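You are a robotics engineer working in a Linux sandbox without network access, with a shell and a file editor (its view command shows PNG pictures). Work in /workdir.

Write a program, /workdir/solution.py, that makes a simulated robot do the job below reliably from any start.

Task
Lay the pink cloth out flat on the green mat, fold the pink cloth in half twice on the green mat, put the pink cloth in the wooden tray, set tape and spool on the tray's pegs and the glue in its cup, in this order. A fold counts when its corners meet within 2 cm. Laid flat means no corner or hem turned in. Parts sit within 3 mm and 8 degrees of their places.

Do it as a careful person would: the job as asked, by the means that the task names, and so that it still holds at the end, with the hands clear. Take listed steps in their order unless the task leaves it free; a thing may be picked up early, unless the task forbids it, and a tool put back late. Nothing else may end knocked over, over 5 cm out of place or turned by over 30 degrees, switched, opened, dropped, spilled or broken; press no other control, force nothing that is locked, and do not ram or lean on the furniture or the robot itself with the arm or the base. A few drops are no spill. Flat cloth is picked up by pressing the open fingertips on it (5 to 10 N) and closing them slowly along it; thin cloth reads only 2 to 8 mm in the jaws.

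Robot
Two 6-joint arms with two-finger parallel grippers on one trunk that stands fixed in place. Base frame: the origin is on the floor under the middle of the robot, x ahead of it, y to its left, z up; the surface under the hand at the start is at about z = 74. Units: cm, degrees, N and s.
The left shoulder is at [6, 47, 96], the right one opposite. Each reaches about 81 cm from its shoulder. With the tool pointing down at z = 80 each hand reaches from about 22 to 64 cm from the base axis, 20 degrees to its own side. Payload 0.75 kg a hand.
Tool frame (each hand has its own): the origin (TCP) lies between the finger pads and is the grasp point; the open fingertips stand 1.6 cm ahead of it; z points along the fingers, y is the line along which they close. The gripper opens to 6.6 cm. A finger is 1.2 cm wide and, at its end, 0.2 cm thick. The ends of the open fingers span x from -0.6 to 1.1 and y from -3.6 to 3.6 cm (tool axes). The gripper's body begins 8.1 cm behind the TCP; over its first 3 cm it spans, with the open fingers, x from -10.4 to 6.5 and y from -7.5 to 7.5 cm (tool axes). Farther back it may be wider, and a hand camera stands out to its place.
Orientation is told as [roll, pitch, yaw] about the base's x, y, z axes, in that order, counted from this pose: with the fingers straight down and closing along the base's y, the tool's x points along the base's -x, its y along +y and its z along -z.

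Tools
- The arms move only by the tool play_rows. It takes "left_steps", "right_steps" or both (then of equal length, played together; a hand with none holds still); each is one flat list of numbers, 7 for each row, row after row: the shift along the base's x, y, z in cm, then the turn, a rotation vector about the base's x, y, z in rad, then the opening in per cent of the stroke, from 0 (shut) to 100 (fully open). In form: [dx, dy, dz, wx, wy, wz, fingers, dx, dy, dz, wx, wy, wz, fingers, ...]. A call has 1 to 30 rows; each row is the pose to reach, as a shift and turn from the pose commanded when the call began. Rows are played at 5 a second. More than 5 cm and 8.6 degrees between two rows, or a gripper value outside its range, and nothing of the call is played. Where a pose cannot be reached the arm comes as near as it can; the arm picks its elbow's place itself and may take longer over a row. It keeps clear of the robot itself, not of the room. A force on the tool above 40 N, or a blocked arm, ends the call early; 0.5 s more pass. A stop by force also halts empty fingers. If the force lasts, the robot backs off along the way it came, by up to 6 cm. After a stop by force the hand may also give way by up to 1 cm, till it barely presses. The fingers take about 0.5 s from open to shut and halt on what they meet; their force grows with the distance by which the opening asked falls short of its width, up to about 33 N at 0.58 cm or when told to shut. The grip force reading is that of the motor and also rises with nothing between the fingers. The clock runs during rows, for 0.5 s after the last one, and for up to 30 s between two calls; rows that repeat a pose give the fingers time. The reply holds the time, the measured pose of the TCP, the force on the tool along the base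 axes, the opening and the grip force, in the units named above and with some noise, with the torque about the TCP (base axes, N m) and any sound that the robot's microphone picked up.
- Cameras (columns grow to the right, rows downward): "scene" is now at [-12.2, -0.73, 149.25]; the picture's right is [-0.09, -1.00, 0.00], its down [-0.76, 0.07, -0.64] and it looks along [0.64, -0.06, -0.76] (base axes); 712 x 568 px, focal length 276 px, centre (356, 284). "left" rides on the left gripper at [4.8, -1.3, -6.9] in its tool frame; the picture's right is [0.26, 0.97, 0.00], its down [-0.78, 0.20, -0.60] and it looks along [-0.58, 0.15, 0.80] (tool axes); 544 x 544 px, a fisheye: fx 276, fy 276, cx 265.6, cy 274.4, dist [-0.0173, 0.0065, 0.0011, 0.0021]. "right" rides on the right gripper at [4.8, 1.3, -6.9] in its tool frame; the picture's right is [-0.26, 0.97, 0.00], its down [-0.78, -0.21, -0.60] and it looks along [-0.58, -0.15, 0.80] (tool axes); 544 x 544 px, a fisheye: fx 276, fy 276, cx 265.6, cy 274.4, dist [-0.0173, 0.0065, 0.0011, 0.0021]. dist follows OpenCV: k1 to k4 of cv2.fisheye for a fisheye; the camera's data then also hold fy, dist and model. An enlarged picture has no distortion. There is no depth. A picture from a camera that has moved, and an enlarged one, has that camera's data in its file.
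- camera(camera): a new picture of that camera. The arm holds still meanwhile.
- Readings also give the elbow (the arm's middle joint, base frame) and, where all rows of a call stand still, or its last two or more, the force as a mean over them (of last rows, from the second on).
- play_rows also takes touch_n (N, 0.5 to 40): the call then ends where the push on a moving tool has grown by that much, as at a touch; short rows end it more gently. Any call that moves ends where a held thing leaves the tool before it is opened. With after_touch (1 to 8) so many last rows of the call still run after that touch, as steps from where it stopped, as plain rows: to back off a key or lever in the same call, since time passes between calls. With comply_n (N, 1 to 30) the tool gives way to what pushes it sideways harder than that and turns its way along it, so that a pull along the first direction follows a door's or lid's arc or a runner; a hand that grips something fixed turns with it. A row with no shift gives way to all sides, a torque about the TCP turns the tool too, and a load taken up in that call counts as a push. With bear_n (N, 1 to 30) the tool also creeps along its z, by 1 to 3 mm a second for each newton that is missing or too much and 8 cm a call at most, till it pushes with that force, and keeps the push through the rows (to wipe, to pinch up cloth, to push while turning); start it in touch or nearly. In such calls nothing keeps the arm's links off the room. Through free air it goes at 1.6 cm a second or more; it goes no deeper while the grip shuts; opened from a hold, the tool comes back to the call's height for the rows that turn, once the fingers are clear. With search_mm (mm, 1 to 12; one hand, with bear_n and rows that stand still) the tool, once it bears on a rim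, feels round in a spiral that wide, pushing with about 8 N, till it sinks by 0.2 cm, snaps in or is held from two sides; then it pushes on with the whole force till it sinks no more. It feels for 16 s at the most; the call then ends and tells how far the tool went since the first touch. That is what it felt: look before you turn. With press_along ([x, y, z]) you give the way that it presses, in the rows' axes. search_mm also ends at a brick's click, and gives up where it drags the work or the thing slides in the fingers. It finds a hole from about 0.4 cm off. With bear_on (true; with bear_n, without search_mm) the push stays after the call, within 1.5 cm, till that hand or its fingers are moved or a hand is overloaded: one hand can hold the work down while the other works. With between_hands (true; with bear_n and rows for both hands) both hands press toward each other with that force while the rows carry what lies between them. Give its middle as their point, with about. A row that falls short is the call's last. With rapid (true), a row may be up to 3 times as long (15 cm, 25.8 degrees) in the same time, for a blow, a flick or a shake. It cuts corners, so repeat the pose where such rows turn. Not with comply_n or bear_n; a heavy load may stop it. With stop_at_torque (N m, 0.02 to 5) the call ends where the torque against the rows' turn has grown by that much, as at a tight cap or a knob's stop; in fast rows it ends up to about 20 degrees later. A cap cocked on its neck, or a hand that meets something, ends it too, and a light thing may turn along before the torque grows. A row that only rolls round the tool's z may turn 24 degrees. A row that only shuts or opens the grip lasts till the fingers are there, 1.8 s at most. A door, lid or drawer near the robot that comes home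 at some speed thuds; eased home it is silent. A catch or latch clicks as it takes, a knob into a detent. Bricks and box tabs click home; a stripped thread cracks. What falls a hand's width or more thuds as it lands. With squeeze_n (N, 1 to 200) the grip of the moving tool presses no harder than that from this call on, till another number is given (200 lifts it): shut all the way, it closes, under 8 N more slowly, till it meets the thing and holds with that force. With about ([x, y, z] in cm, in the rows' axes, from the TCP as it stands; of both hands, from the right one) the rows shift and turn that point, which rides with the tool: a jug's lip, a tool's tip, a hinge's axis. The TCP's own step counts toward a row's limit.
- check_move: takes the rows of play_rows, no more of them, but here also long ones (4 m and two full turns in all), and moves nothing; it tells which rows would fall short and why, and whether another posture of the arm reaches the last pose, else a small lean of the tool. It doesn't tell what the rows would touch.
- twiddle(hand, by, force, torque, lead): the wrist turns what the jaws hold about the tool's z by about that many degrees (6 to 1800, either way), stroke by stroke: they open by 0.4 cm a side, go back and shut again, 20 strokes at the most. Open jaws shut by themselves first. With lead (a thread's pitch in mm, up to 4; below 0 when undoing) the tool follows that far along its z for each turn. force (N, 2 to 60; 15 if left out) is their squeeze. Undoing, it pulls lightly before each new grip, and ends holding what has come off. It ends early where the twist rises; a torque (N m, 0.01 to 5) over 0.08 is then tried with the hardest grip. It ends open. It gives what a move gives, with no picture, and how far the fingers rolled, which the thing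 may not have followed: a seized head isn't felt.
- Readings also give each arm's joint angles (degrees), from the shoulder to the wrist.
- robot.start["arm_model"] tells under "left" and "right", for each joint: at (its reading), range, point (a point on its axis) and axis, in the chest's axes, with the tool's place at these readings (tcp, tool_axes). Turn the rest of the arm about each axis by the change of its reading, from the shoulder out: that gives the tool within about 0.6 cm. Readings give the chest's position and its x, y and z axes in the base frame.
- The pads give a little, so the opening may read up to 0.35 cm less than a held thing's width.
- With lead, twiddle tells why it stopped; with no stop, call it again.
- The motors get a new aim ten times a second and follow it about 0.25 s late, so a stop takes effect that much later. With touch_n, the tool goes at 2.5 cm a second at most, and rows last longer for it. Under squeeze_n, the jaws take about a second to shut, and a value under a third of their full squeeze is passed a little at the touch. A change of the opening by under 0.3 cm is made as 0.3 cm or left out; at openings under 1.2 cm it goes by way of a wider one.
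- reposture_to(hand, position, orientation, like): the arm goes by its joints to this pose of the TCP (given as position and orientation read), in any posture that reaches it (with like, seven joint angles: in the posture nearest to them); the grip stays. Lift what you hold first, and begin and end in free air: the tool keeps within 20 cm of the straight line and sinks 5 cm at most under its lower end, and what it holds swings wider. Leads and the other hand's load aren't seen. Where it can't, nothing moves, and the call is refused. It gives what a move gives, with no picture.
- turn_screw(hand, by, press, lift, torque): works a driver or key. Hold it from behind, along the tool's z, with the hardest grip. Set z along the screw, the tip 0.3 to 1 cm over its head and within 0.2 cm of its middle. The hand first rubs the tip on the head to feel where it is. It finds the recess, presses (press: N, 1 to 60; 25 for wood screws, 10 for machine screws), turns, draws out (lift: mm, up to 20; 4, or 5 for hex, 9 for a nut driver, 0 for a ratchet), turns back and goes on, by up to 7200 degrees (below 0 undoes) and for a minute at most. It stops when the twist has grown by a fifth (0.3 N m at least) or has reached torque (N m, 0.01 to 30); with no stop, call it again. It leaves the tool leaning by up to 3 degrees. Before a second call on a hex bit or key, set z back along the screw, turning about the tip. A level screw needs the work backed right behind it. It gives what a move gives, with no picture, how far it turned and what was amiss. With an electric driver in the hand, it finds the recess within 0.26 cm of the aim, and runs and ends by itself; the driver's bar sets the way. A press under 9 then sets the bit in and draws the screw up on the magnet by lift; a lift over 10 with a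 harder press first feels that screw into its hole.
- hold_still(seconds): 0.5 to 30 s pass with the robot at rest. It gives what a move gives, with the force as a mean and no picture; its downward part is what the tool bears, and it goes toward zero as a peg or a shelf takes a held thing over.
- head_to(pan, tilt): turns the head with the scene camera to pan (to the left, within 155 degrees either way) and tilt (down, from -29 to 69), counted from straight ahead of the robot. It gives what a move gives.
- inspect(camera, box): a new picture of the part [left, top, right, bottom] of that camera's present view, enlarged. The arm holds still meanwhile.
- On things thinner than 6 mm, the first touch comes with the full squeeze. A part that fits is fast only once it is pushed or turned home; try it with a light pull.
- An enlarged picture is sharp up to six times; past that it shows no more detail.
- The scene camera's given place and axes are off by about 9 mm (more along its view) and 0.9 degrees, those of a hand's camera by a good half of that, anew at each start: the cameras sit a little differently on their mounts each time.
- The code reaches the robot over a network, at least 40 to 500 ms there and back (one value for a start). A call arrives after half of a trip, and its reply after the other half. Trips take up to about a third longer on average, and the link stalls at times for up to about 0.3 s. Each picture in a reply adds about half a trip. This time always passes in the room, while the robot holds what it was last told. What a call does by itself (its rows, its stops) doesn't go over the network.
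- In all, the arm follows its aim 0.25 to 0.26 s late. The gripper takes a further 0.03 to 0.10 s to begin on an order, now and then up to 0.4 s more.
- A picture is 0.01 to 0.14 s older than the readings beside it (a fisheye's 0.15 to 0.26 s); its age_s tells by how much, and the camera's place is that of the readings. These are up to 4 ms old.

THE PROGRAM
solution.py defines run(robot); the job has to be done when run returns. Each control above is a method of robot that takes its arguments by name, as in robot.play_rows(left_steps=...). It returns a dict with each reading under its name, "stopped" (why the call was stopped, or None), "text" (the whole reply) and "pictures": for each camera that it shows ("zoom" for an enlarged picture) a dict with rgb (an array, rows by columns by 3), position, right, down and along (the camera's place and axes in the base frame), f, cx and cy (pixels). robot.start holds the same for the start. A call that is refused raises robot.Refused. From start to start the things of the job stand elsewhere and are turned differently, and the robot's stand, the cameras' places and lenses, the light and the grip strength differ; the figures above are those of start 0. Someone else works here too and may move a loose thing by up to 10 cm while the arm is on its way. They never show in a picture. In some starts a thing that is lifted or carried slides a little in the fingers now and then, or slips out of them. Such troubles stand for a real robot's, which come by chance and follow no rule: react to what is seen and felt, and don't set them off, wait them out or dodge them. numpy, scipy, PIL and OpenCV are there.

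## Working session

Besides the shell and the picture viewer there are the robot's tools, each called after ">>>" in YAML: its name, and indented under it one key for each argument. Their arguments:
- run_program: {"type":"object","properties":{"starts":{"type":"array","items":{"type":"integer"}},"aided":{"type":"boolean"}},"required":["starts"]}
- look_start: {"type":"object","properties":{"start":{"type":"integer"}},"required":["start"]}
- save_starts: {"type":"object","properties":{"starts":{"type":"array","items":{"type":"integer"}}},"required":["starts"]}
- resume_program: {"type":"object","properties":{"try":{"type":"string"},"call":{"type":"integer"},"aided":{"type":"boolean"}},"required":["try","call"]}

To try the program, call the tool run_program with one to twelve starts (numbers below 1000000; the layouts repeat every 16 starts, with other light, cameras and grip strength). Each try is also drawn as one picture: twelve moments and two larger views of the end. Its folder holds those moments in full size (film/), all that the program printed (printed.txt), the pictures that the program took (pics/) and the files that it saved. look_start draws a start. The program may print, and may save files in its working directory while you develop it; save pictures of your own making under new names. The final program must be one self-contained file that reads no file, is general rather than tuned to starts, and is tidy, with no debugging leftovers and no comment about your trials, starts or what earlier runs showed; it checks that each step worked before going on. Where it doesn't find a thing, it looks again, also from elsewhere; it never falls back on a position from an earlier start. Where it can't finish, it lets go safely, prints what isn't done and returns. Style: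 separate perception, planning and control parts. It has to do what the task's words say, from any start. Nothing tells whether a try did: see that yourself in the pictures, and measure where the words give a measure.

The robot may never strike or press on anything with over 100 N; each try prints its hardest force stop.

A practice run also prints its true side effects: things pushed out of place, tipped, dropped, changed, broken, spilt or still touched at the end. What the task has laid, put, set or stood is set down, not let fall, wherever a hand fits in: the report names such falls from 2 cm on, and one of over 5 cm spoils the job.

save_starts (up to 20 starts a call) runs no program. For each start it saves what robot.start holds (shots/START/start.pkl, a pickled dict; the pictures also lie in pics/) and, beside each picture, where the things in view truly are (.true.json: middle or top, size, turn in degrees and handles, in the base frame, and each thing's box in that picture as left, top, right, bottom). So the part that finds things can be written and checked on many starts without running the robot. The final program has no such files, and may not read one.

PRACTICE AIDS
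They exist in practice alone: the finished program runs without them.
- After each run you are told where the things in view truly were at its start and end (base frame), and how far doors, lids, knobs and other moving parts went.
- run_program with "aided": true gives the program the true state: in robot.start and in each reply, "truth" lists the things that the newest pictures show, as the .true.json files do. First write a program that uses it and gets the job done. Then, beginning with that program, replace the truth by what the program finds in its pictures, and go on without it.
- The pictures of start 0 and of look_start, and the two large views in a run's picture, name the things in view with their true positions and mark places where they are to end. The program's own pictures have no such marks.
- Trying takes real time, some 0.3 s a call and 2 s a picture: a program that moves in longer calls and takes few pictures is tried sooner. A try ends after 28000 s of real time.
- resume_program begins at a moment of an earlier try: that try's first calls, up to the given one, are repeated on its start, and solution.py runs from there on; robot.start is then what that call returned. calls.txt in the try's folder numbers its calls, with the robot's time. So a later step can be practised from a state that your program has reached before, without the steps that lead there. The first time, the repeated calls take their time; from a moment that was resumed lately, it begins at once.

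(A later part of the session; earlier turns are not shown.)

View /tmp/m.png

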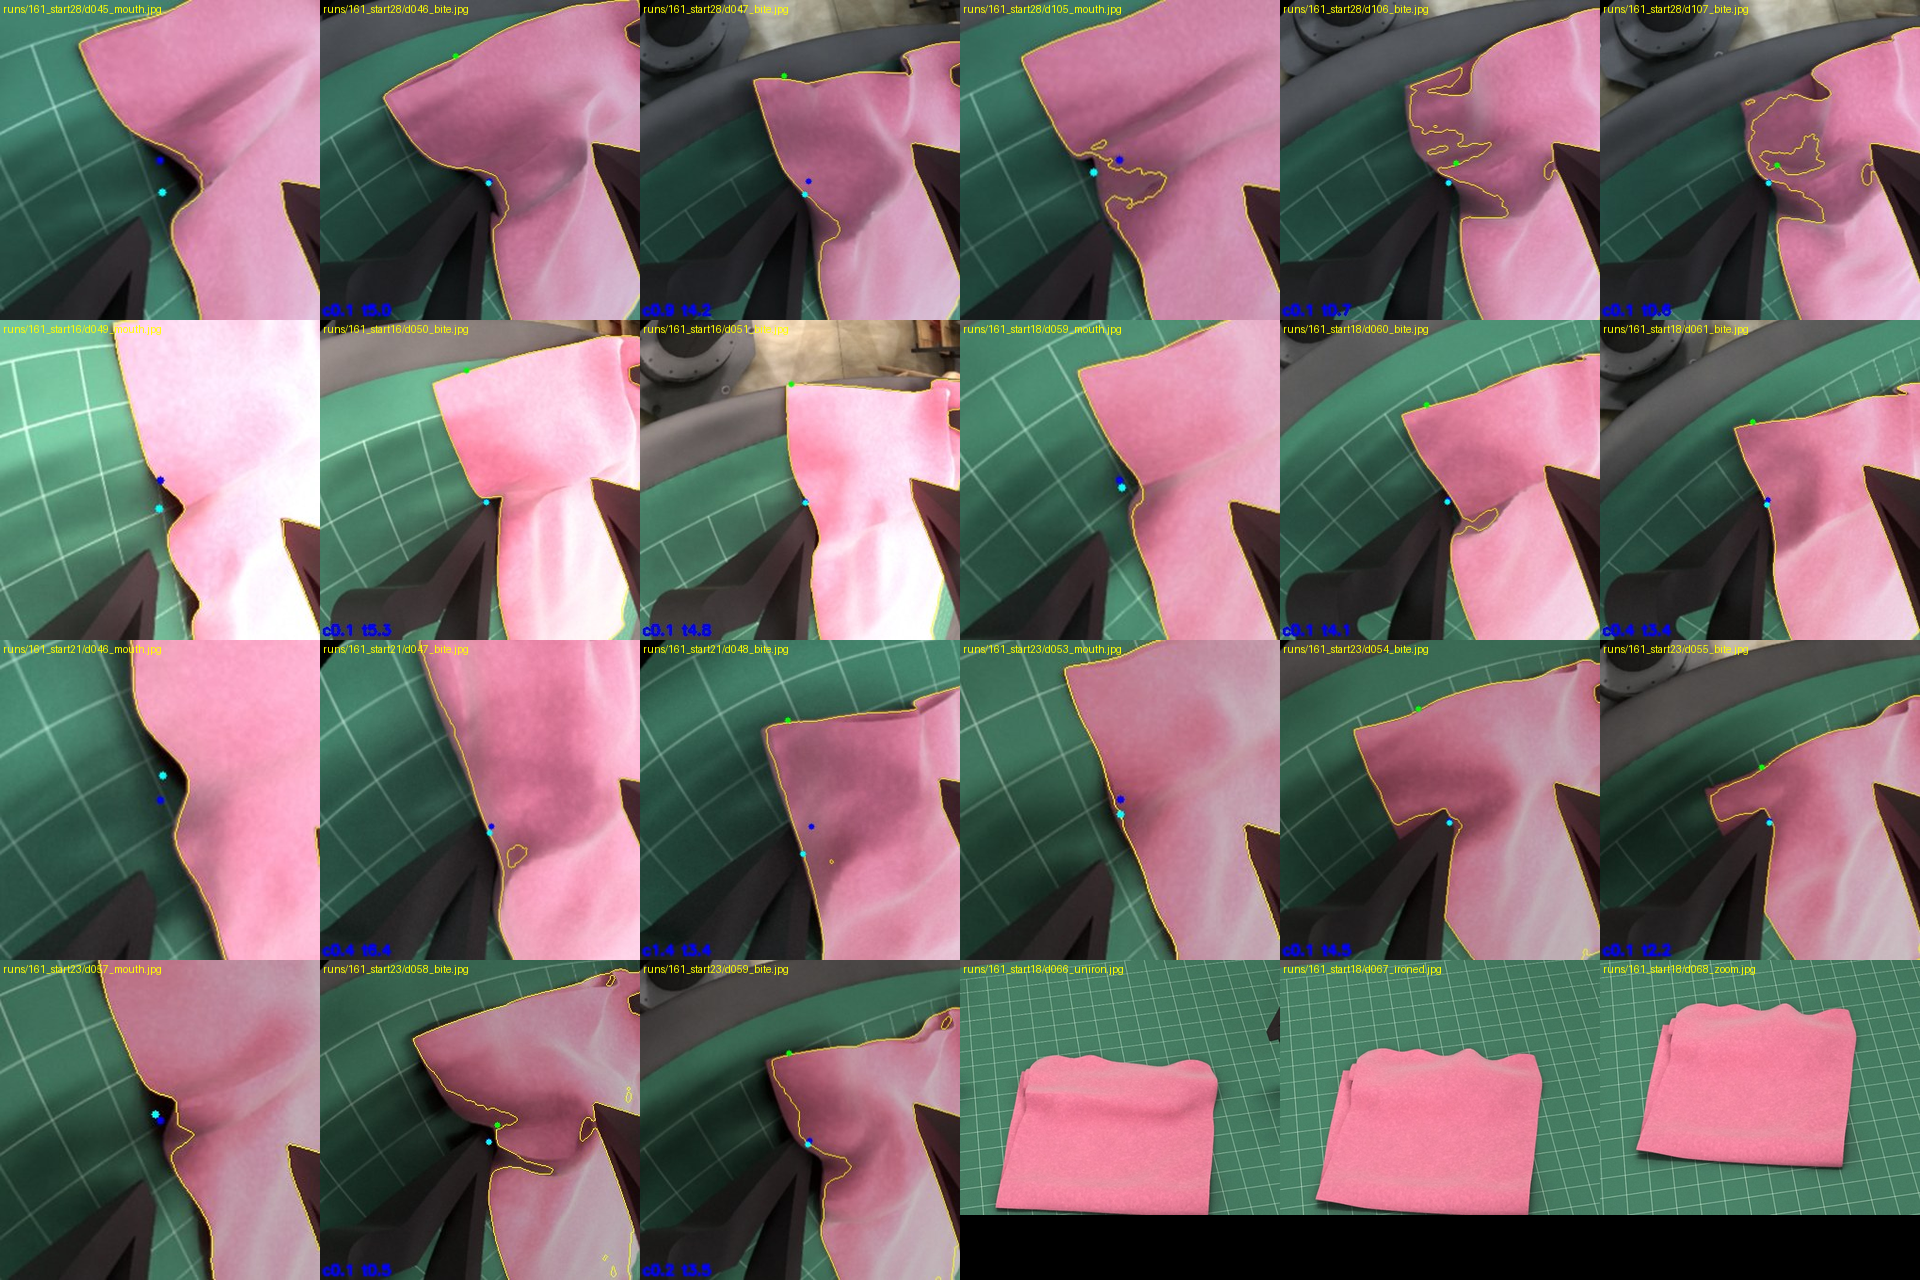

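```bash
cd /workdir; for s in 16 17 18 19 20 21 22 23 25 26 28 31; do echo "== $s $(grep -m1 calibrated runs/161_start$s/log.txt | cut -c20-110)"; grep -h "flat?\|STAGE lay_from\|STAGE find_\|spreading:\|take \[('left.*('right" runs/161_start$s/log.txt | sed -E 's/cover ([0-9.]+) sides (\[[^]]*\]) diag \[[^]]*\] dents (\[[^]]*\]) cham (\[[^]]*\])/c\1 s\2 d\3 ch\4/; s/TRUE open.*//; s/array//g; s/ +/ /g; s/([0-9]\.[0-9])[0-9]/\1/g' | grep -v "STAGE lay_from" | cut -c1-170; done | head -150
```

```text
== 16  Frame(origin=array([48.98, -9.95]), yaw=0.0) [-0.02  0.05] [5, 5] {'left': 0.0, 'right': 0
[21 30s] STAGE find_diagonal [6.5, 6.5]
[48 102s] STAGE find_end [0.1, 0.1]
[75 171s] flat? False flaw 7.3 c0.77 s[25.4 34.3 26.6 33.9] d[2.2 0.5 0.1 0.6] ch[ 1.0 -0.1 1.1 0.2] ext 26.7 mid [53.6 -1.2 ] 
[96 213s] take [('left', 'B-45/-7', ([47.1, 13.0]), -97, 0, 0.4), ('right', 'B+45/2', ([ 46.0, -16.6 ]), 93, 0, 0.4)] -> True [0.1, 0.1]
[113 252s] flat? True flaw 0.5 c0.95 s[35.1 34.9 34.2 34.5] d[0.1 0.0 0.1 0.0] ch[0.2 0.4 0.1 0.3] ext 20.3 mid [46.4 -8.3] 
[135 291s] take [('left', 'B-45/0', ([34. , 6.8]), -90, 0, 0.2), ('right', 'B+45/0', ([ 35.1, -23.4]), 90, 0, 0.3)] -> True [0.1, 0.1]
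== 17  Frame(origin=array([43.66, -4.74]), yaw=0.3130958166440365) [-0.34  0.26] [5, 5] {'left': 
[21 33s] STAGE find_diagonal [6.5, 6.5]
[48 110s] STAGE find_end [0.1, 0.1]
[92 242s] flat? False flaw 19.0 c0.65 s[35.3 34.2 10.2 44.5] d[0.3 0.3 0.2 0.7 ] ch[0.9 1.8 0.4 0.4] ext 26.6 mid [58.9 -5.6] 
[97 259s] take [('left', 'P', ([49.3 , 4.9]), -56, 6, 0.5), ('right', 'P', ([ 63.3, -19.7]), 158, -24, 2.2)] -> True [0.1, 0.7]
[105 283s] flat? False flaw 7.7 c0.77 s[24.9 35.2 26.7 34.4] d[0.2 1.8 0.1 0.3] ch[0.4 0.2 3.3 0.9] ext 24.0 mid [53.8 0.0] 
[127 328s] take [('left', 'B-45/-9', ([46.1, 15.9]), -100, 0, 0.7), ('right', 'B+45/-3', ([ 49.3, -14.2]), 86, 0, 0.8)] -> True [0.1, 0.1]
[144 369s] flat? False flaw 2.0 c0.99 s[34.4 34.5 33.4 34.9] d[0.1 0.3 1.5 0.4] ch[0.2 1.6 0.4 2.8] ext 24.0 mid [49.2 -5.4] 
[149 385s] take [('left', 'P', ([38.3, 8.1]), -83, 0, 0.2), ('right', 'P', ([ 42.9, -21.4]), 94, 0, 0.5)] -> True [0.1, 0.1]
[157 406s] flat? False flaw 14.9 c0.60 s[27.9 33.4 15.5 35.4] d[0.0 0.9 0.5 0.4] ch[ 0.2 1.8 -0.4 0.6] ext 24.2 mid [55.8 0.1] 
[178 446s] take [('left', 'B-45/0', ([47.2, 14.6]), -89, 0, 0.4), ('right', 'B+45/-14', ([ 54.4 , -12.4]), 75, 6, 1.5)] -> True [0.1, 0.1]
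[195 488s] flat? False flaw 2.7 c0.96 s[34.7 35.5 31.3 32.5 ] d[0.1 0.1 0.2 1.7] ch[0.3 1.8 0.0 0.8 ] ext 26.3 mid [50.5 -6.3] 
[200 505s] take [('left', 'P', ([38.9, 6. ]), -76, 0, 0.2), ('right', 'P', ([ 46.0, -23.3]), 101, 0, 0.9)] -> True [0.1, 0.2]
[208 527s] flat? False flaw 7.3 c0.76 s[27.3 32.3 25.4 36.8] d[0.1 0.5 1.3 0.2] ch[0.5 0.7 2.5 1.6] ext 23.7 mid [53.5 0.5] 
[208 527s] STAGE find_diagonal [6.2, 6.1]
[234 604s] STAGE find_end [0.1, 0.2]
[261 678s] flat? False flaw 8.9 c0.66 s[30.8 31.9 23.3 29.7] d[0.3 0.2 0.4 0.4] ch[ 0.1 1.7 0.3 -0.0] ext 21.1 mid [50.7 -5.5] 
[283 725s] take [('left', 'B-36/15', ([40.1, 5.4]), -74, 0, 1.3), ('right', 'B+36/14', ([ 46.7, -20.1]), 104, 0, 1.1)] -> True [0.2, 0.1]
[300 770s] flat? False flaw 1.9 c0.98 s[35.0 34.5 33.0 34.8 ] d[0.3 1.4 0.2 0.1] ch[1.1 0.9 2.6 0.4] ext 21.3 mid [47.0 -1.1] 
== 18  Frame(origin=array([49.7 , -9.67]), yaw=0.403491896110566) [0.7  0.33] [5, 5] {'left': 0.0
[21 32s] STAGE find_diagonal [6.5, 6.5]
[47 110s] STAGE find_end [0.1, 0.2]
[74 188s] flat? False flaw 7.7 c0.68 s[32.3 32.2 24.9 28.5] d[0.8 0.3 0.0 2.3] ch[ 1.5 2.2 0.5 -0.0] ext 24.1 mid [52.9 -1.8 ] 
[95 228s] take [('left', 'B-45/10', ([44.7, 10.3]), -79, 0, 0.6), ('right', 'B+45/9', ([ 45.8 , -15.9]), 100, 0, 0.4)] -> True [0.2, 0.1]
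[112 268s] flat? False flaw 4.1 c0.95 s[34.3 35.6 35.1 29.5] d[0.5 2.0 0.2 0.2] ch[1.1 1.3 0.4 0.9] ext 21.8 mid [48.5 -6.5] 
[132 307s] take [('left', 'B-45/2', ([36.6, 9.6]), -87, 0, 0.3), ('right', 'B+45/-1', ([ 36.9, -20.4]), 89, 0, 0.3)] -> True [0.1, 0.1]
[149 348s] flat? False flaw 1.0 c1.00 s[35.3 34.8 35.1 35.1] d[0.1 0.1 0.2 0.5 ] ch[1.2 1.4 0.4 0.2] ext 20.5 mid [47.0 -7.8] 
[169 386s] take [('left', 'B-45/1', ([34.8, 6.4]), -88, 0, 0.3), ('right', 'B+45/0', ([ 35.4 , -23.2]), 89, 0, 0.3)] -> True [0.1, 0.1]
[186 427s] flat? True flaw 0.7 c1.03 s[35.1 35.3 35.3 34.9] d[0.1 0.3 0.1 0.3] ch[0.0 1.0 0.1 0.5] ext 20.2 mid [47.1 -7.7] 
[207 465s] take [('left', 'B-45/0', ([34.9, 5.1]), -91, 0, 0.3), ('right', 'B+45/0', ([ 35.1, -22.9]), 89, 0, 0.4)] -> True [0.1, 0.1]
== 19  Frame(origin=array([48.17, -9.89]), yaw=0.0) [-0.83  0.11] [5, 5] {'left': 0.0, 'right': 0
[21 28s] STAGE find_diagonal [6.6, 6.6]
[127 302s] STAGE find_end [0.2, 0.1]
[204 499s] STAGE find_diagonal [6.2, 6.1]
[230 570s] STAGE find_end [0.1, 0.2]
[257 640s] flat? False flaw 7.6 c0.70 s[25.0 34.6 26.2 35.0] d[2.2 0.1 0.1 0.7 ] ch[ 0.4 1.7 0.5 -0.0] ext 26.7 mid [54.3 -0.8] 
[278 675s] take [('left', 'B-45/-3', ([49.1, 13.3]), -93, 0, 0.4), ('right', 'B+45/0', ([ 45.6, -15.9 ]), 90, 0, 0.3)] -> True [0.1, 0.1]
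[295 712s] flat? False flaw 1.0 c0.94 s[33.8 34.5 34.2 34.8] d[0.2 0.2 0.1 0.2] ch[1.2 0.7 0.5 1.2 ] ext 22.1 mid [48.1 -6.4] 
[317 749s] take [('left', 'B-45/-5', ([38.2, 9.3]), -96, 0, 0.3), ('right', 'B+45/-7', ([ 36.3 , -20.4]), 83, 0, 0.3)] -> True [0.2, 0.1]
[334 785s] flat? False flaw 3.0 c0.98 s[31.0 34.3 34.3 33.9] d[0.0 0.9 0.2 0.1] ch[0.5 2.0 0.5 0.6] ext 21.5 mid [47.8 -6.5] 
== 20  Frame(origin=array([43.3 , -4.96]), yaw=0.0) [-0.7   0.04] [5, 5] {'left': 0.0, 'right': 0
[21 27s] STAGE find_diagonal [6.5, 6.6]
[82 170s] STAGE find_end [0.8, 0.1]
[109 236s] flat? False flaw 8.8 c0.70 s[23.4 34.5 27.6 34.8] d[0.1 1.0 1.1 0.8] ch[-0.3 1.0 0.6 0.4] ext 24.0 mid [53.1 -0.6] 
[131 272s] take [('left', 'B-45/0', ([47.4, 14.7]), -90, 0, 1.2), ('right', 'B+45/1', ([ 45.0, -15.4 ]), 92, 0, 0.4)] -> True [0.1, 0.1]
[148 310s] flat? False flaw 6.7 c0.86 s[26.2 35.4 35.9 34.8] d[0.6 0.2 0.2 0.6] ch[0.4 0. 0.7 1.2] ext 23.6 mid [48.3 -1.1] 
[169 345s] take [('left', 'B-45/-15', ([41.8, 15.1]), -105, 0, 0.6), ('right', 'B+36/-8', ([ 35.2, -14.4]), 81, 0, 0.8)] -> True [0.1, 0.1]
[186 382s] flat? False flaw 2.1 c0.90 s[33.9 34.3 34.4 34.9] d[0.3 2.7 0.1 0.1 ] ch[0.3 0.5 0.3 0.3] ext 21.5 mid [47.0 -2.9] 
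[202 416s] take [('left', 'B-45/5', ([36.5, 12.4 ]), -84, 0, 0.3), ('right', 'B+45/-1', ([ 34.5, -17.4]), 89, 0, 0.4)] -> False [0.0, 4.2]
[202 416s] spreading: a corner is not in the hand
[206 423s] flat? False flaw 2.1 c0.96 s[32.5 32.3 34.8 35.3] d[0.2 2.7 0.1 0.2] ch[ 0.3 -0.5 0.3 0.5] ext 20.6 mid [46.4 -3.4] 
[228 475s] take [('left', 'B-45/2', ([55.6, 11.1 ]), -88, 16, 0.8), ('right', 'B+36/-3', ([ 56.8, -18.3]), 87, 4, 1.0)] -> True [0.2, 0.1]
[244 510s] flat? True flaw 0.9 c0.97 s[34.0 35.2 34.4 33.8] d[0.7 0.2 0.5 0.2] ch[0.8 0.1 0.4 0.4] ext 25.2 mid [49.3 -4.7] 
[249 529s] take [('left', 'P', ([38.6, 9.5]), -83, 0, 0.3), ('right', 'P', ([ 42.2 , -20.3]), 101, 0, 0.5)] -> True [0.2, 0.2]
[257 548s] flat? False flaw 6.9 c0.70 s[28.5 34.7 25.9 36.0] d[0.6 0.2 0.1 0.8] ch[0.2 1.1 0.6 1.1] ext 24.4 mid [53.5 -1.2] 
[257 548s] STAGE find_diagonal [6.2, 6.2]
[299 656s] STAGE find_end [0.2, 0.1]
[369 836s] flat? False flaw 8.7 c0.61 s[35.2 30.3 23.6 26.4] d[0.5 0.6 0.4 2.9] ch[-0.3 0.6 0.5 -0.1] ext 24.6 mid [51.6 -2.1] 
== 21  Frame(origin=array([44.68, -6.29]), yaw=-1.097487709330622) [ 0.68 -1.29] [5, 5] {'left': 
[21 26s] STAGE find_diagonal [6.6, 6.5]
[101 222s] STAGE find_end [0.1, 0.1]
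[128 287s] flat? False flaw 6.2 c0.85 s[30.1 34.7 26.8 34.6] d[0.1 0.3 0.2 0.2] ch[ 0.4 0.0 0.7 -0.4] ext 24.3 mid [50.7 -1.1] 
[149 321s] take [('left', 'B-45/4', ([40.3, 12.8]), -85, 0, 0.3), ('right', 'B+45/6', ([ 43.0, -15.6]), 96, 0, 0.4)] -> True [0.1, 0.1]
[166 358s] flat? True flaw 0.6 c0.93 s[34.5 35.2 34.6 34.2] d[0.1 0.2 0.2 0.1] ch[0.2 0.3 0.4 0.1] ext 19.5 mid [46.2 -4.7] 
[188 397s] take [('left', 'B-45/-2', ([34.7, 10.8]), -93, 0, 0.3), ('right', 'B+45/0', ([ 34.1, -19.2]), 89, 0, 0.3)] -> True [0.1, 0.1]
== 22  Frame(origin=array([48.43, -9.71]), yaw=0.25463873026978945) [-0.57  0.29] [5, 5] {'left':
[21 26s] STAGE find_diagonal [6.5, 6.5]
[82 187s] STAGE find_end [0.1, 0.3]
[109 253s] flat? False flaw 5.7 c0.89 s[35.3 30.4 27.4 37.8] d[0.2 1.1 1.9 1.1] ch[2.5 2.4 3.9 1.3] ext 30.4 mid [48.8 -0.0] 
[138 309s] take [('left', 'B-45/6', ([37.4 , 10.3]), -69, 0, 0.7), ('right', 'B+45/10', ([ 48.6, -16.5]), 101, 0, 0.9)] -> True [0.1, 0.1]
[155 345s] flat? False flaw 7.4 c0.70 s[29.0 33.7 25.3 33.9] d[1.5 0.8 0.2 2.3] ch[2.0 0.5 0.3 0.2] ext 19.5 mid [49.4 -7.8] 
[171 375s] take [('left', 'B-45/6', ([38.8, 6.4]), -84, 0, 0.2), ('right', 'B+45/-1', ([ 42.1, -22.6]), 89, 0, 0.4)] -> False [0.0, 4.1]
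[171 375s] spreading: a corner is not in the hand
[175 383s] flat? False flaw 7.8 c0.70 s[28.3 30.8 24.8 34.5] d[1.4 0.7 0.2 2.1] ch[ 2.6 -0.0 0.5 0.1] ext 19.5 mid [48.5 -8.3] 
[197 418s] take [('left', 'B-45/-2', ([37.3 , 3.9]), -77, 0, 1.2), ('right', 'B+36/0', ([ 45.3, -22.7]), 91, 0, 1.2)] -> True [0.1, 0.1]
[214 455s] flat? False flaw 5.7 c0.81 s[27.5 31.8 32.2 35.6] d[0.9 0.2 0.0 1.0] ch[2.2 2.3 0.4 0.1] ext 20.7 mid [48.7 -6.6] 
[236 495s] take [('left', 'B-45/8', ([45.6, 7.9]), -81, 0, 0.4), ('right', 'B+45/-5', ([ 38.4, -20.6]), 84, 0, 0.3)] -> True [0.1, 0.1]
[253 532s] flat? True flaw 0.6 c0.90 s[34.1 35.3 34.8 34.6 ] d[0.4 0.1 0.1 0.3] ch[0.5 0.7 0.4 0.5] ext 23.8 mid [48.2 -4.8] 
[275 573s] take [('left', 'B-45/-3', ([38.0, 11.6]), -94, 0, 0.3), ('right', 'B+45/-6', ([ 35.2, -18.6 ]), 83, 0, 0.3)] -> True [0.2, 0.1]
[292 609s] flat? False flaw 2.0 c0.94 s[32.9 33.1 35.0 33.4] d[0.6 0.5 0.1 0.3] ch[0.6 2.8 0.9 0.5] ext 19.8 mid [46.9 -7.8] 
[316 647s] take [('left', 'B-45/10', ([41.0, 6.9]), -79, 0, 0.9), ('right', 'B+45/-1', ([ 34.5, -22.1]), 88, 0, 0.3)] -> True [0.1, 0.1]
[333 683s] flat? False flaw 2.2 c0.94 s[34.5 34.9 34.7 34.6] d[0.6 0.4 0.0 1.1] ch[3.0 0.4 0.5 0.4] ext 24.4 mid [47.5 -4.6 ] 
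[356 731s] take [('left', 'B-45/-4', ([37.3, 11.6]), -95, 0, 0.5), ('right', 'B+36/-6', ([ 34.4, -18.4]), 83, 0, 0.7)] -> False [0.0, 4.1]
[356 731s] spreading: a corner is not in the hand
[360 739s] flat? False flaw 2.3 c0.96 s[33.7 32.1 33.5 35.2] d[0.6 0.4 0.1 1.1] ch[3.2 0.3 0.4 0.6] ext 24.0 mid [45.5 -5.4] 
[381 777s] take [('left', 'B-45/-3', ([38.2, 10.1]), -93, 0, 0.6), ('right', 'B+45/2', ([ 34.6, -18.4]), 77, 0, 1.4)] -> True [0.1, 0.1]
[398 814s] flat? False flaw 1.7 c0.91 s[33.7 32.6 35.2 33.6] d[0.9 0.2 0.2 0.2] ch[-0.0 2.5 0.7 0.3] ext 20.4 mid [46.7 -7.1] 
== 23  Frame(origin=array([48.  , -9.83]), yaw=0.0) [-1.    0.17] [5, 5] {'left': 0.0, 'right': 0
[21 28s] STAGE find_diagonal [6.6, 6.5]
[73 164s] STAGE find_end [0.2, 0.1]
[82 186s] STAGE find_diagonal [6.1, 6.1]
[108 252s] STAGE find_end [0.1, 0.1]
[135 324s] flat? False flaw 8.3 c0.77 s[28.1 35. 24.1 33.7] d[0.4 0.2 1.1 0.4] ch[-0.2 1.8 0.5 0.9] ext 26.4 mid [53.1 -0.8] 
[157 361s] take [('left', 'B-45/-1', ([44.7, 13.3]), -91, 0, 0.8), ('right', 'B+45/7', ([ 47.1, -15.8]), 98, 0, 0.4)] -> True [0.1, 0.1]
[174 398s] flat? True flaw 0.7 c0.90 s[34.8 35.2 34.4 34.0] d[0.1 0.0 0.4 0.3] ch[0.9 0.3 0.1 0.4] ext 20.4 mid [46.3 -6.9] 
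[196 434s] take [('left', 'B-45/0', ([34.4, 8.2]), -91, 0, 0.2), ('right', 'B+45/1', ([ 34.5, -22.1]), 91, 0, 0.3)] -> True [0.1, 0.1]
== 25  Frame(origin=array([44.55, -4.55]), yaw=0.19420987477356277) [0.55 0.45] [5, 5] {'left': 0
[21 31s] STAGE find_diagonal [6.6, 6.5]
[48 116s] STAGE find_end [0.2, 0.1]
[130 356s] spreading: the hands hold the cloth too close together
[133 363s] STAGE find_diagonal [6.1, 6.1]
[159 433s] STAGE find_end [0.1, 0.1]
[186 503s] flat? False flaw 6.2 c0.71 s[26.8 35.4 29.4 31.0] d[0.0 0.7 0.3 0.7] ch[1.4 1.4 1.5 0.8] ext 24.9 mid [53.3 -3.3] 
[208 548s] take [('left', 'B-45/-9', ([47.8, 11.3]), -99, 0, 0.4), ('right', 'B+36/-7', ([ 42.4, -16.9]), 82, 0, 0.9)] -> True [0.1, 0.1]
[225 588s] flat? False flaw 4.3 c0.93 s[35.0 29.3 33.8 34.7] d[0.1 0.1 1.5 0.2] ch[0.6 0.2 2.4 0.6] ext 23.2 mid [47.9 -3.1] 
[247 629s] take [('left', 'B-45/6', ([57.9, 11.0]), -84, 20, 1.1), ('right', 'B+36/-9', ([ 62.2, -18.0]), 80, 24, 4.0)] -> True [0.1, 0.1]
[263 668s] flat? False flaw 1.1 c0.98 s[35.1 34.1 33.4 35.3] d[0.0 0.4 0.2 0.1] ch[0.8 0.3 0.6 0.8 ] ext 20.9 mid [47.9 -2.8] 
[284 712s] take [('left', 'B-36/3', ([35.5, 11.9]), -87, 0, 0.7), ('right', 'B+45/-6', ([ 37.7, -17.9]), 83, 0, 0.6)] -> True [0.2, 0.1]
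[301 752s] flat? False flaw 1.9 c0.95 s[33.9 35.4 35.5 32.5] d[0.7 0.0 0.2 0.5] ch[0.4 1.7 0.7 0.7] ext 21.5 mid [47.6 -3.5 ] 
[322 797s] take [('left', 'B-45/-2', ([36.2, 11.1]), -93, 0, 0.3), ('right', 'B+36/2', ([ 36.4, -18.5]), 93, 0, 0.8)] -> True [0.1, 0.1]
[339 837s] flat? False flaw 1.4 c0.96 s[35.3 35.0 33.1 33.9] d[0.2 0.3 0.3 0.3] ch[ 1. 0.7 0.2 -0.5] ext 19.9 mid [46.5 -3.3] 
== 26  Frame(origin=array([ 48.51, -10.49]), yaw=0.0) [-0.49 -0.49] [5, 5] {'left': 0.0, 'right':
[21 25s] STAGE find_diagonal [6.6, 6.6]
[49 104s] STAGE find_end [0.1, 0.2]
[83 187s] flat? False flaw 8.5 c0.66 s[26.2 32.7 23.8 31.4 ] d[1.5 0.6 0.1 0.7] ch[-0.8 0.7 0.8 0.0] ext 26.7 mid [52.7 -3.1 ] 
[105 219s] take [('left', 'B-45/-10', ([44.0, 9.1]), -101, 0, 1.8), ('right', 'B+45/12', ([ 47.9, -18.2]), 103, 0, 0.6)] -> True [0.1, 0.1]
[122 256s] flat? False flaw 2.8 c0.97 s[35.1 35.0 31.2 33.0] d[0.0 0.7 0.5 0.2] ch[0.7 0.6 1.8 0.4] ext 20.3 mid [48.3 -8.3 ] 
[143 289s] take [('left', 'B-45/5', ([35.3, 5.8]), -84, 0, 0.3), ('right', 'B+45/5', ([ 40.1, -22.6]), 96, 0, 0.7)] -> True [0.1, 0.1]
[160 324s] flat? False flaw 1.0 c0.94 s[34.7 34.8 34.1 35.1] d[0.1 0.2 0.2 0.1 ] ch[0.6 1.4 0.5 0.2] ext 20.4 mid [47.5 -8.3] 
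[182 362s] take [('left', 'B-45/0', ([35.1, 5.6]), -89, 0, 0.3), ('right', 'B+45/0', ([ 37.1 , -24.0]), 90, 0, 0.4)] -> True [0.1, 0.1]
[199 397s] flat? False flaw 2.7 c0.93 s[34.6 35.3 31.3 32.4] d[0.1 0.3 0.6 0.1] ch[0.4 1.0 0.9 0.3] ext 19.5 mid [49.2 -8.5] 
[217 428s] take [('left', 'B-45/3', ([36.8, 5.6]), -87, 0, 0.3), ('right', 'B+45/8', ([ 41.2, -24.0]), 98, 0, 0.6)] -> False [0.0, 4.1]
[217 428s] spreading: a corner is not in the hand
[221 436s] flat? False flaw 3.9 c0.83 s[31.6 29.8 32.6 35.7] d[0.5 0.7 0.3 0.1] ch[0.7 0.8 1.1 1.3] ext 20.2 mid [48.3 -8.6] 
[243 476s] take [('left', 'B-45/1', ([38.5, 4.2]), -88, 0, 1.2), ('right', 'B+45/1', ([ 41.6 , -22.4]), 92, 0, 1.7)] -> True [0.1, 0.2]
[260 513s] flat? False flaw 8.8 c0.79 s[26.9 34.7 23.4 35.5] d[0.9 0.1 0.2 0.2] ch[ 0.9 1.0 0.7 -0. ] ext 20.5 mid [51.5 -9.4] 
[260 513s] STAGE find_diagonal [0.0, 0.0]
[304 617s] STAGE find_end [0.2, 0.1]
[331 684s] flat? False flaw 6.9 c0.73 s[27.4 35.1 25.9 33.2 ] d[0.2 0.3 1. 0.6] ch[0.6 1.2 0.3 0.1] ext 30.1 mid [53.0 2.1] 
[355 720s] take [('left', 'B-45/0', ([43.5, 15.8 ]), -90, 0, 0.5), ('right', 'B+45/6', ([ 46.8, -12.7]), 97, 0, 0.5)] -> False [0.1, 0.0]
[355 720s] spreading: a corner is not in the hand
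[359 727s] flat? False flaw 9.1 c0.66 s[24.2 33.2 23.1 33.9] d[0.5 0.5 0.8 0.7] ch[0.5 1.8 0.9 0.0] ext 29.8 mid [48.9 1.5] 
[383 769s] take [('left', 'B-45/-6', ([47.9, 16.5]), -96, 0, 2.2), ('right', 'B+45/-14', ([ 43.3, -12.0]), 76, 0, 1.8)] -> True [0.1, 0.1]
[400 806s] flat? False flaw 8.8 c0.71 s[26.9 34.2 23.4 35.8] d[1.5 0.8 0.4 0.2] ch[1.7 0.6 1.1 0.0] ext 20.6 mid [ 52.8 -10.0] 
== 28  Frame(origin=array([ 49.65, -10.  ]), yaw=0.6740375559938201) [0.65 0.  ] [5, 5] {'left': 
[21 32s] STAGE find_diagonal [6.6, 6.6]
[55 139s] STAGE find_end [0.2, 0.1]
[82 212s] flat? False flaw 12.3 c0.63 s[28.4 33.0 18.9 34.6] d[1.1 1.0 0.8 0.4 ] ch[1.2 2.1 0.8 0.0] ext 27.0 mid [54.5 -1.8] 
[102 252s] take [('left', 'B-45/11', ([45.7, 10.7]), -79, 0, 0.8), ('right', 'B+45/21', ([ 53.5 , -16.6]), 112, 0, 1.1)] -> True [0.1, 0.1]
[119 293s] flat? True flaw 0.6 c0.92 s[35.0 34.7 34.7 34.6] d[0.3 0.1 0.1 0.5] ch[0.5 0.3 0.4 0.9] ext 20.2 mid [47.6 -9.1] 
[141 338s] take [('left', 'B-36/3', ([34.6, 5.1]), -87, 0, 0.7), ('right', 'B+45/3', ([ 36.7, -24.9]), 94, 0, 0.5)] -> True [0.1, 0.1]
[247 550s] STAGE find_diagonal [6.1, 6.1]
[273 630s] STAGE find_end [0.1, 0.1]
```

```bash
cd /workdir; grep -H "flat? " runs/161_start*/log.txt | awk '{for(i=1;i<=NF;i++) if($i=="flaw") f=$(i+1); if (f<3.1) print}' | sed -E 's/runs.161_start//; s/.log.txt:/ /; s/cover ([0-9.]+) sides (\[[^]]*\]) diag \[[^]]*\] dents (\[[^]]*\]) cham (\[[^]]*\]) ext.*TRUE/ch\4/; s/ +/ /g' | cut -c1-220; python3 dev/st1.py runs/161_start* 2>&1 | tail -30
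```

```text
16 [113 252s] flat? True flaw 0.58 ch[0.23 0.45 0.12 0.39] open 0.98 sides [35.2 35.5 34.7 34.9] z [0. 0. 0. 0.] err [[-0.3, -0.3], [-0.3, -0.2], [0.0, 0.4], [-0.4, 0.0]]
17 [144 369s] flat? False flaw 2.05 ch[0.22 1.66 0.47 2.87] open 0.95 sides [33.2 33.2 29. 31.3] z [0.8 0. 0. 2. ] err [[-0.6, 0.4], [-2.0, 1.5], [-0.3, 0.4], [5.1, -3.2]]
17 [195 488s] flat? False flaw 2.79 ch[0.35 1.89 0.02 0.8 ] open 0.93 sides [32.8 33.4 27.2 30.5] z [ 0.5 0. -0.1 0.3] err [[0.0, 0.3], [-2.4, 1.6], [0.0, -0.0], [5.0, -1.4]]
17 [300 770s] flat? False flaw 1.90 ch[1.17 0.98 2.66 0.42] open 0.96 sides [32.7 31.4 30.1 31.5] z [2.6 0. 0. 0.3] err [[1.9, 3.3], [-0.9, 0.0], [-3.7, -3.4], [-0.4, -0.2]]
18 [149 348s] flat? False flaw 1.04 ch[1.27 1.46 0.44 0.27] open 1.0 sides [33.2 33.3 35.3 34.8] z [0. 0. 0. 0.] err [[0.5, 0.5], [-1.7, 1.5], [-0.1, -0.1], [-0.2, 0.1]]
18 [186 427s] flat? True flaw 0.73 ch[0.07 1.02 0.13 0.57] open 0.99 sides [34.3 35.1 35.5 34.6] z [1.3 0. 0. 0. ] err [[0.2, 0.3], [-0.7, 0.3], [0.1, 0.1], [-0.1, -0.1]]
19 [295 712s] flat? False flaw 1.03 ch[1.26 0.71 0.55 1.2 ] open 0.97 sides [31.4 34.7 34.5 31.8] z [1.7 0.5 1. 0. ] err [[2.5, 2.2], [-0.2, -0.2], [0.1, -0.0], [-0.2, -0.9]]
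19 [334 785s] flat? False flaw 3.05 ch[0.52 2.04 0.56 0.65] open 0.92 sides [28.8 32.2 34.5 34.6] z [0. 0. 0.4 0. ] err [[-0.4, -0.5], [-2.5, 2.3], [0.2, -0.3], [-0.0, 0.2]]
20 [186 382s] flat? False flaw 2.12 ch[0.32 0.51 0.31 0.32] open 0.95 sides [34.4 33.9 34.7 35.1] z [0. 0.2 0. 0.4] err [[-0.4, -0.2], [0.1, 0.2], [0.3, -0.1], [0.0, -0.0]]
20 [206 423s] flat? False flaw 2.14 ch[ 0.3 -0.52 0.32 0.57] open 0.91 sides [34.2 32.5 34.8 35.5] z [0. 0.2 0. 0.5] err [[-0.2, -0.3], [1.5, -0.4], [0.3, -0.2], [0.4, -0.1]]
20 [244 510s] flat? True flaw 0.91 ch[0.86 0.17 0.44 0.43] open 0.96 sides [34.8 35.5 34. 32.1] z [0. 0.1 0. 0.2] err [[-0.7, 1.3], [0.1, -0.1], [-0.2, 0.0], [0.3, -0.3]]
21 [166 358s] flat? True flaw 0.61 ch[0.23 0.34 0.43 0.16] open 0.99 sides [34.8 35.3 35.2 34.7] z [0. 0. 0.6 0.3] err [[0.1, -0.9], [0.3, 0.1], [-0.2, 0.2], [-0.8, -0.4]]
22 [253 532s] flat? True flaw 0.66 ch[0.53 0.72 0.45 0.54] open 0.98 sides [34.2 34.9 34.6 34.3] z [ 0.7 -0.2 0. 0. ] err [[-0.1, 0.5], [-0.1, 0.4], [-0.2, 0.0], [0.1, 0.1]]
22 [292 609s] flat? False flaw 2.03 ch[0.67 2.85 0.94 0.54] open 0.93 sides [29.2 30.5 35.4 34.1] z [0.3 0. 0. 0.4] err [[0.2, -1.5], [-3.9, 2.9], [-0.6, -0.4], [-0.9, -0.8]]
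22 [333 683s] flat? False flaw 2.21 ch[3.09 0.44 0.55 0.49] open 0.97 sides [30.2 34.8 35.3 30.8] z [1.2 0. 0. 0. ] err [[4.6, 3.9], [-0.6, -0.3], [0.3, -0.6], [-0.2, -0.0]]
22 [360 739s] flat? False flaw 2.30 ch[3.21 0.39 0.4 0.62] open 0.93 sides [29.4 34.3 32.9 30.9] z [1.3 0.2 0. 0.1] err [[4.8, 4.0], [-0.7, -1.3], [-0.2, 0.8], [0.2, -0.1]]
22 [398 814s] flat? False flaw 1.78 ch[-0.07 2.5 0.73 0.38] open 0.94 sides [29.8 30.5 35.1 34.3] z [0.1 0. 0. 0.8] err [[-0.6, -1.1], [-4.8, 2.9], [-0.5, -0.0], [-0.4, -0.4]]
23 [174 398s] flat? True flaw 0.71 ch[0.94 0.39 0.15 0.46] open 0.98 sides [33.6 35.7 34.8 32.8] z [1.2 0. 0. 0. ] err [[1.3, 1.2], [-0.0, -0.1], [0.1, 0.3], [-0.2, -0.1]]
25 [263 668s] flat? False flaw 1.17 ch[0.81 0.3 0.6 0.8 ] open 0.98 sides [33.8 34. 34.5 33.7] z [1.1 0. 0.6 0. ] err [[1.0, 1.6], [-0.3, -0.3], [0.9, -0.4], [-0.1, -0.1]]
25 [301 752s] flat? False flaw 1.90 ch[0.47 1.71 0.78 0.78] open 0.94 sides [32.2 33.6 35.3 31.6] z [1.1 0. 0.5 0. ] err [[-0.3, 0.7], [-2.0, 1.6], [-0.3, -0.2], [-0.1, -0.3]]
25 [339 837s] flat? False flaw 1.41 ch[ 1. 0.72 0.29 -0.57] open 0.97 sides [33.6 35. 34.2 33.1] z [1.2 0.2 0. 0.3] err [[1.1, 1.7], [-0.6, -0.1], [0.2, -0.1], [-0.9, 0.9]]
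26 [122 256s] flat? False flaw 2.88 ch[0.73 0.63 1.86 0.41] open 0.93 sides [33.8 33.4 28.9 33.9] z [1.1 0.5 0. 0. ] err [[1.1, 0.8], [-0.3, -0.1], [-2.3, -2.2], [-0.1, 1.6]]
26 [160 324s] flat? False flaw 1.04 ch[0.6 1.46 0.56 0.28] open 0.99 sides [33.6 33.3 33.6 34.6] z [0. 0. 0.4 1.6] err [[-0.3, -0.1], [-1.7, 1.4], [-0.0, -0.1], [0.6, -0.6]]
26 [199 397s] flat? False flaw 2.78 ch[0.45 1.05 0.9 0.37] open 0.91 sides [33.4 35.2 30.4 33.8] z [1. 0.6 0. 0. ] err [[0.8, 0.7], [-0.4, 0.3], [-1.0, 0.1], [-0.2, 2.0]]
28 [119 293s] flat? True flaw 0.69 ch[0.53 0.32 0.43 0.97] open 0.98 sides [34.9 35.2 35.1 34.2] z [0. 0. 0. 0.] err [[-0.3, 0.2], [-0.4, -0.5], [0.0, -0.1], [-0.3, -0.4]]
28 [345 810s] flat? True flaw 0.40 ch[0.36 0.5 0.42 0.4 ] open 0.98 sides [34.7 34.9 35.1 34.3] z [0. 0. 0. 0.9] err [[-0.8, 0.3], [-0.6, -0.4], [0.7, -0.5], [0.1, -0.4]]
31 [150 359s] flat? True flaw 0.38 ch[0.53 0.29 0.14 0.42] open 0.99 sides [34.9 35.3 34.4 33.9] z [0. 0. 0. 2.2] err [[-0.1, -0.2], [-0.1, -0.0], [0.1, 0.1], [0.4, -1.1]]
31 [188 439s] flat? False flaw 1.32 ch[0.17 0.54 1.85 0.64] open 0.99 sides [35.1 33. 33.2 34.6] z [0.3 0.3 0. 0. ] err [[-0.4, -0.1], [-0.3, -0.1], [-1.8, -2.2], [-0.2, -0.3]]
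31 [226 525s] flat? True flaw 0.45 ch[0.57 0.31 0.44 0.23] open 0.99 sides [34.9 35.2 34.5 33.8] z [0. 0. 0. 2.] err [[-0.0, -0.1], [-0.3, -0.3], [0.1, -0.2], [0.3, -0.9]]
('fold_once', 'left', True) 7
('fold_once', 'right', True) 7
('lay_from_end', 'left', False) 4
('lay_from_end', 'left', True) 33
('lay_from_end', 'right', False) 1
('lay_from_end', 'right', True) 32
('n1', 'noshadow', False) 3
('n1', 'noshadow', True) 7
('n1', 'shadow', False) 12
('n1', 'shadow', True) 73
('n2', 'noshadow', True) 9
('n2', 'shadow', False) 5
('n2', 'shadow', True) 70
('take_creased_corner', 'right', False) 1
('take_creased_corner', 'right', True) 6
('take_open_corner', 'left', False) 1
('take_open_corner', 'left', True) 15
('trail', 'left', True) 6
('trail', 'right', False) 4
('trail', 'right', True) 15
('z 0.0', True) 3
('z 0.2', False) 4
('z 0.2', True) 36
('z 0.4', False) 11
('z 0.4', True) 66
('z 0.6', False) 2
('z 0.6', True) 48
('z 0.8', False) 1
('z 0.8', True) 6
('z 1.0', False) 2
```

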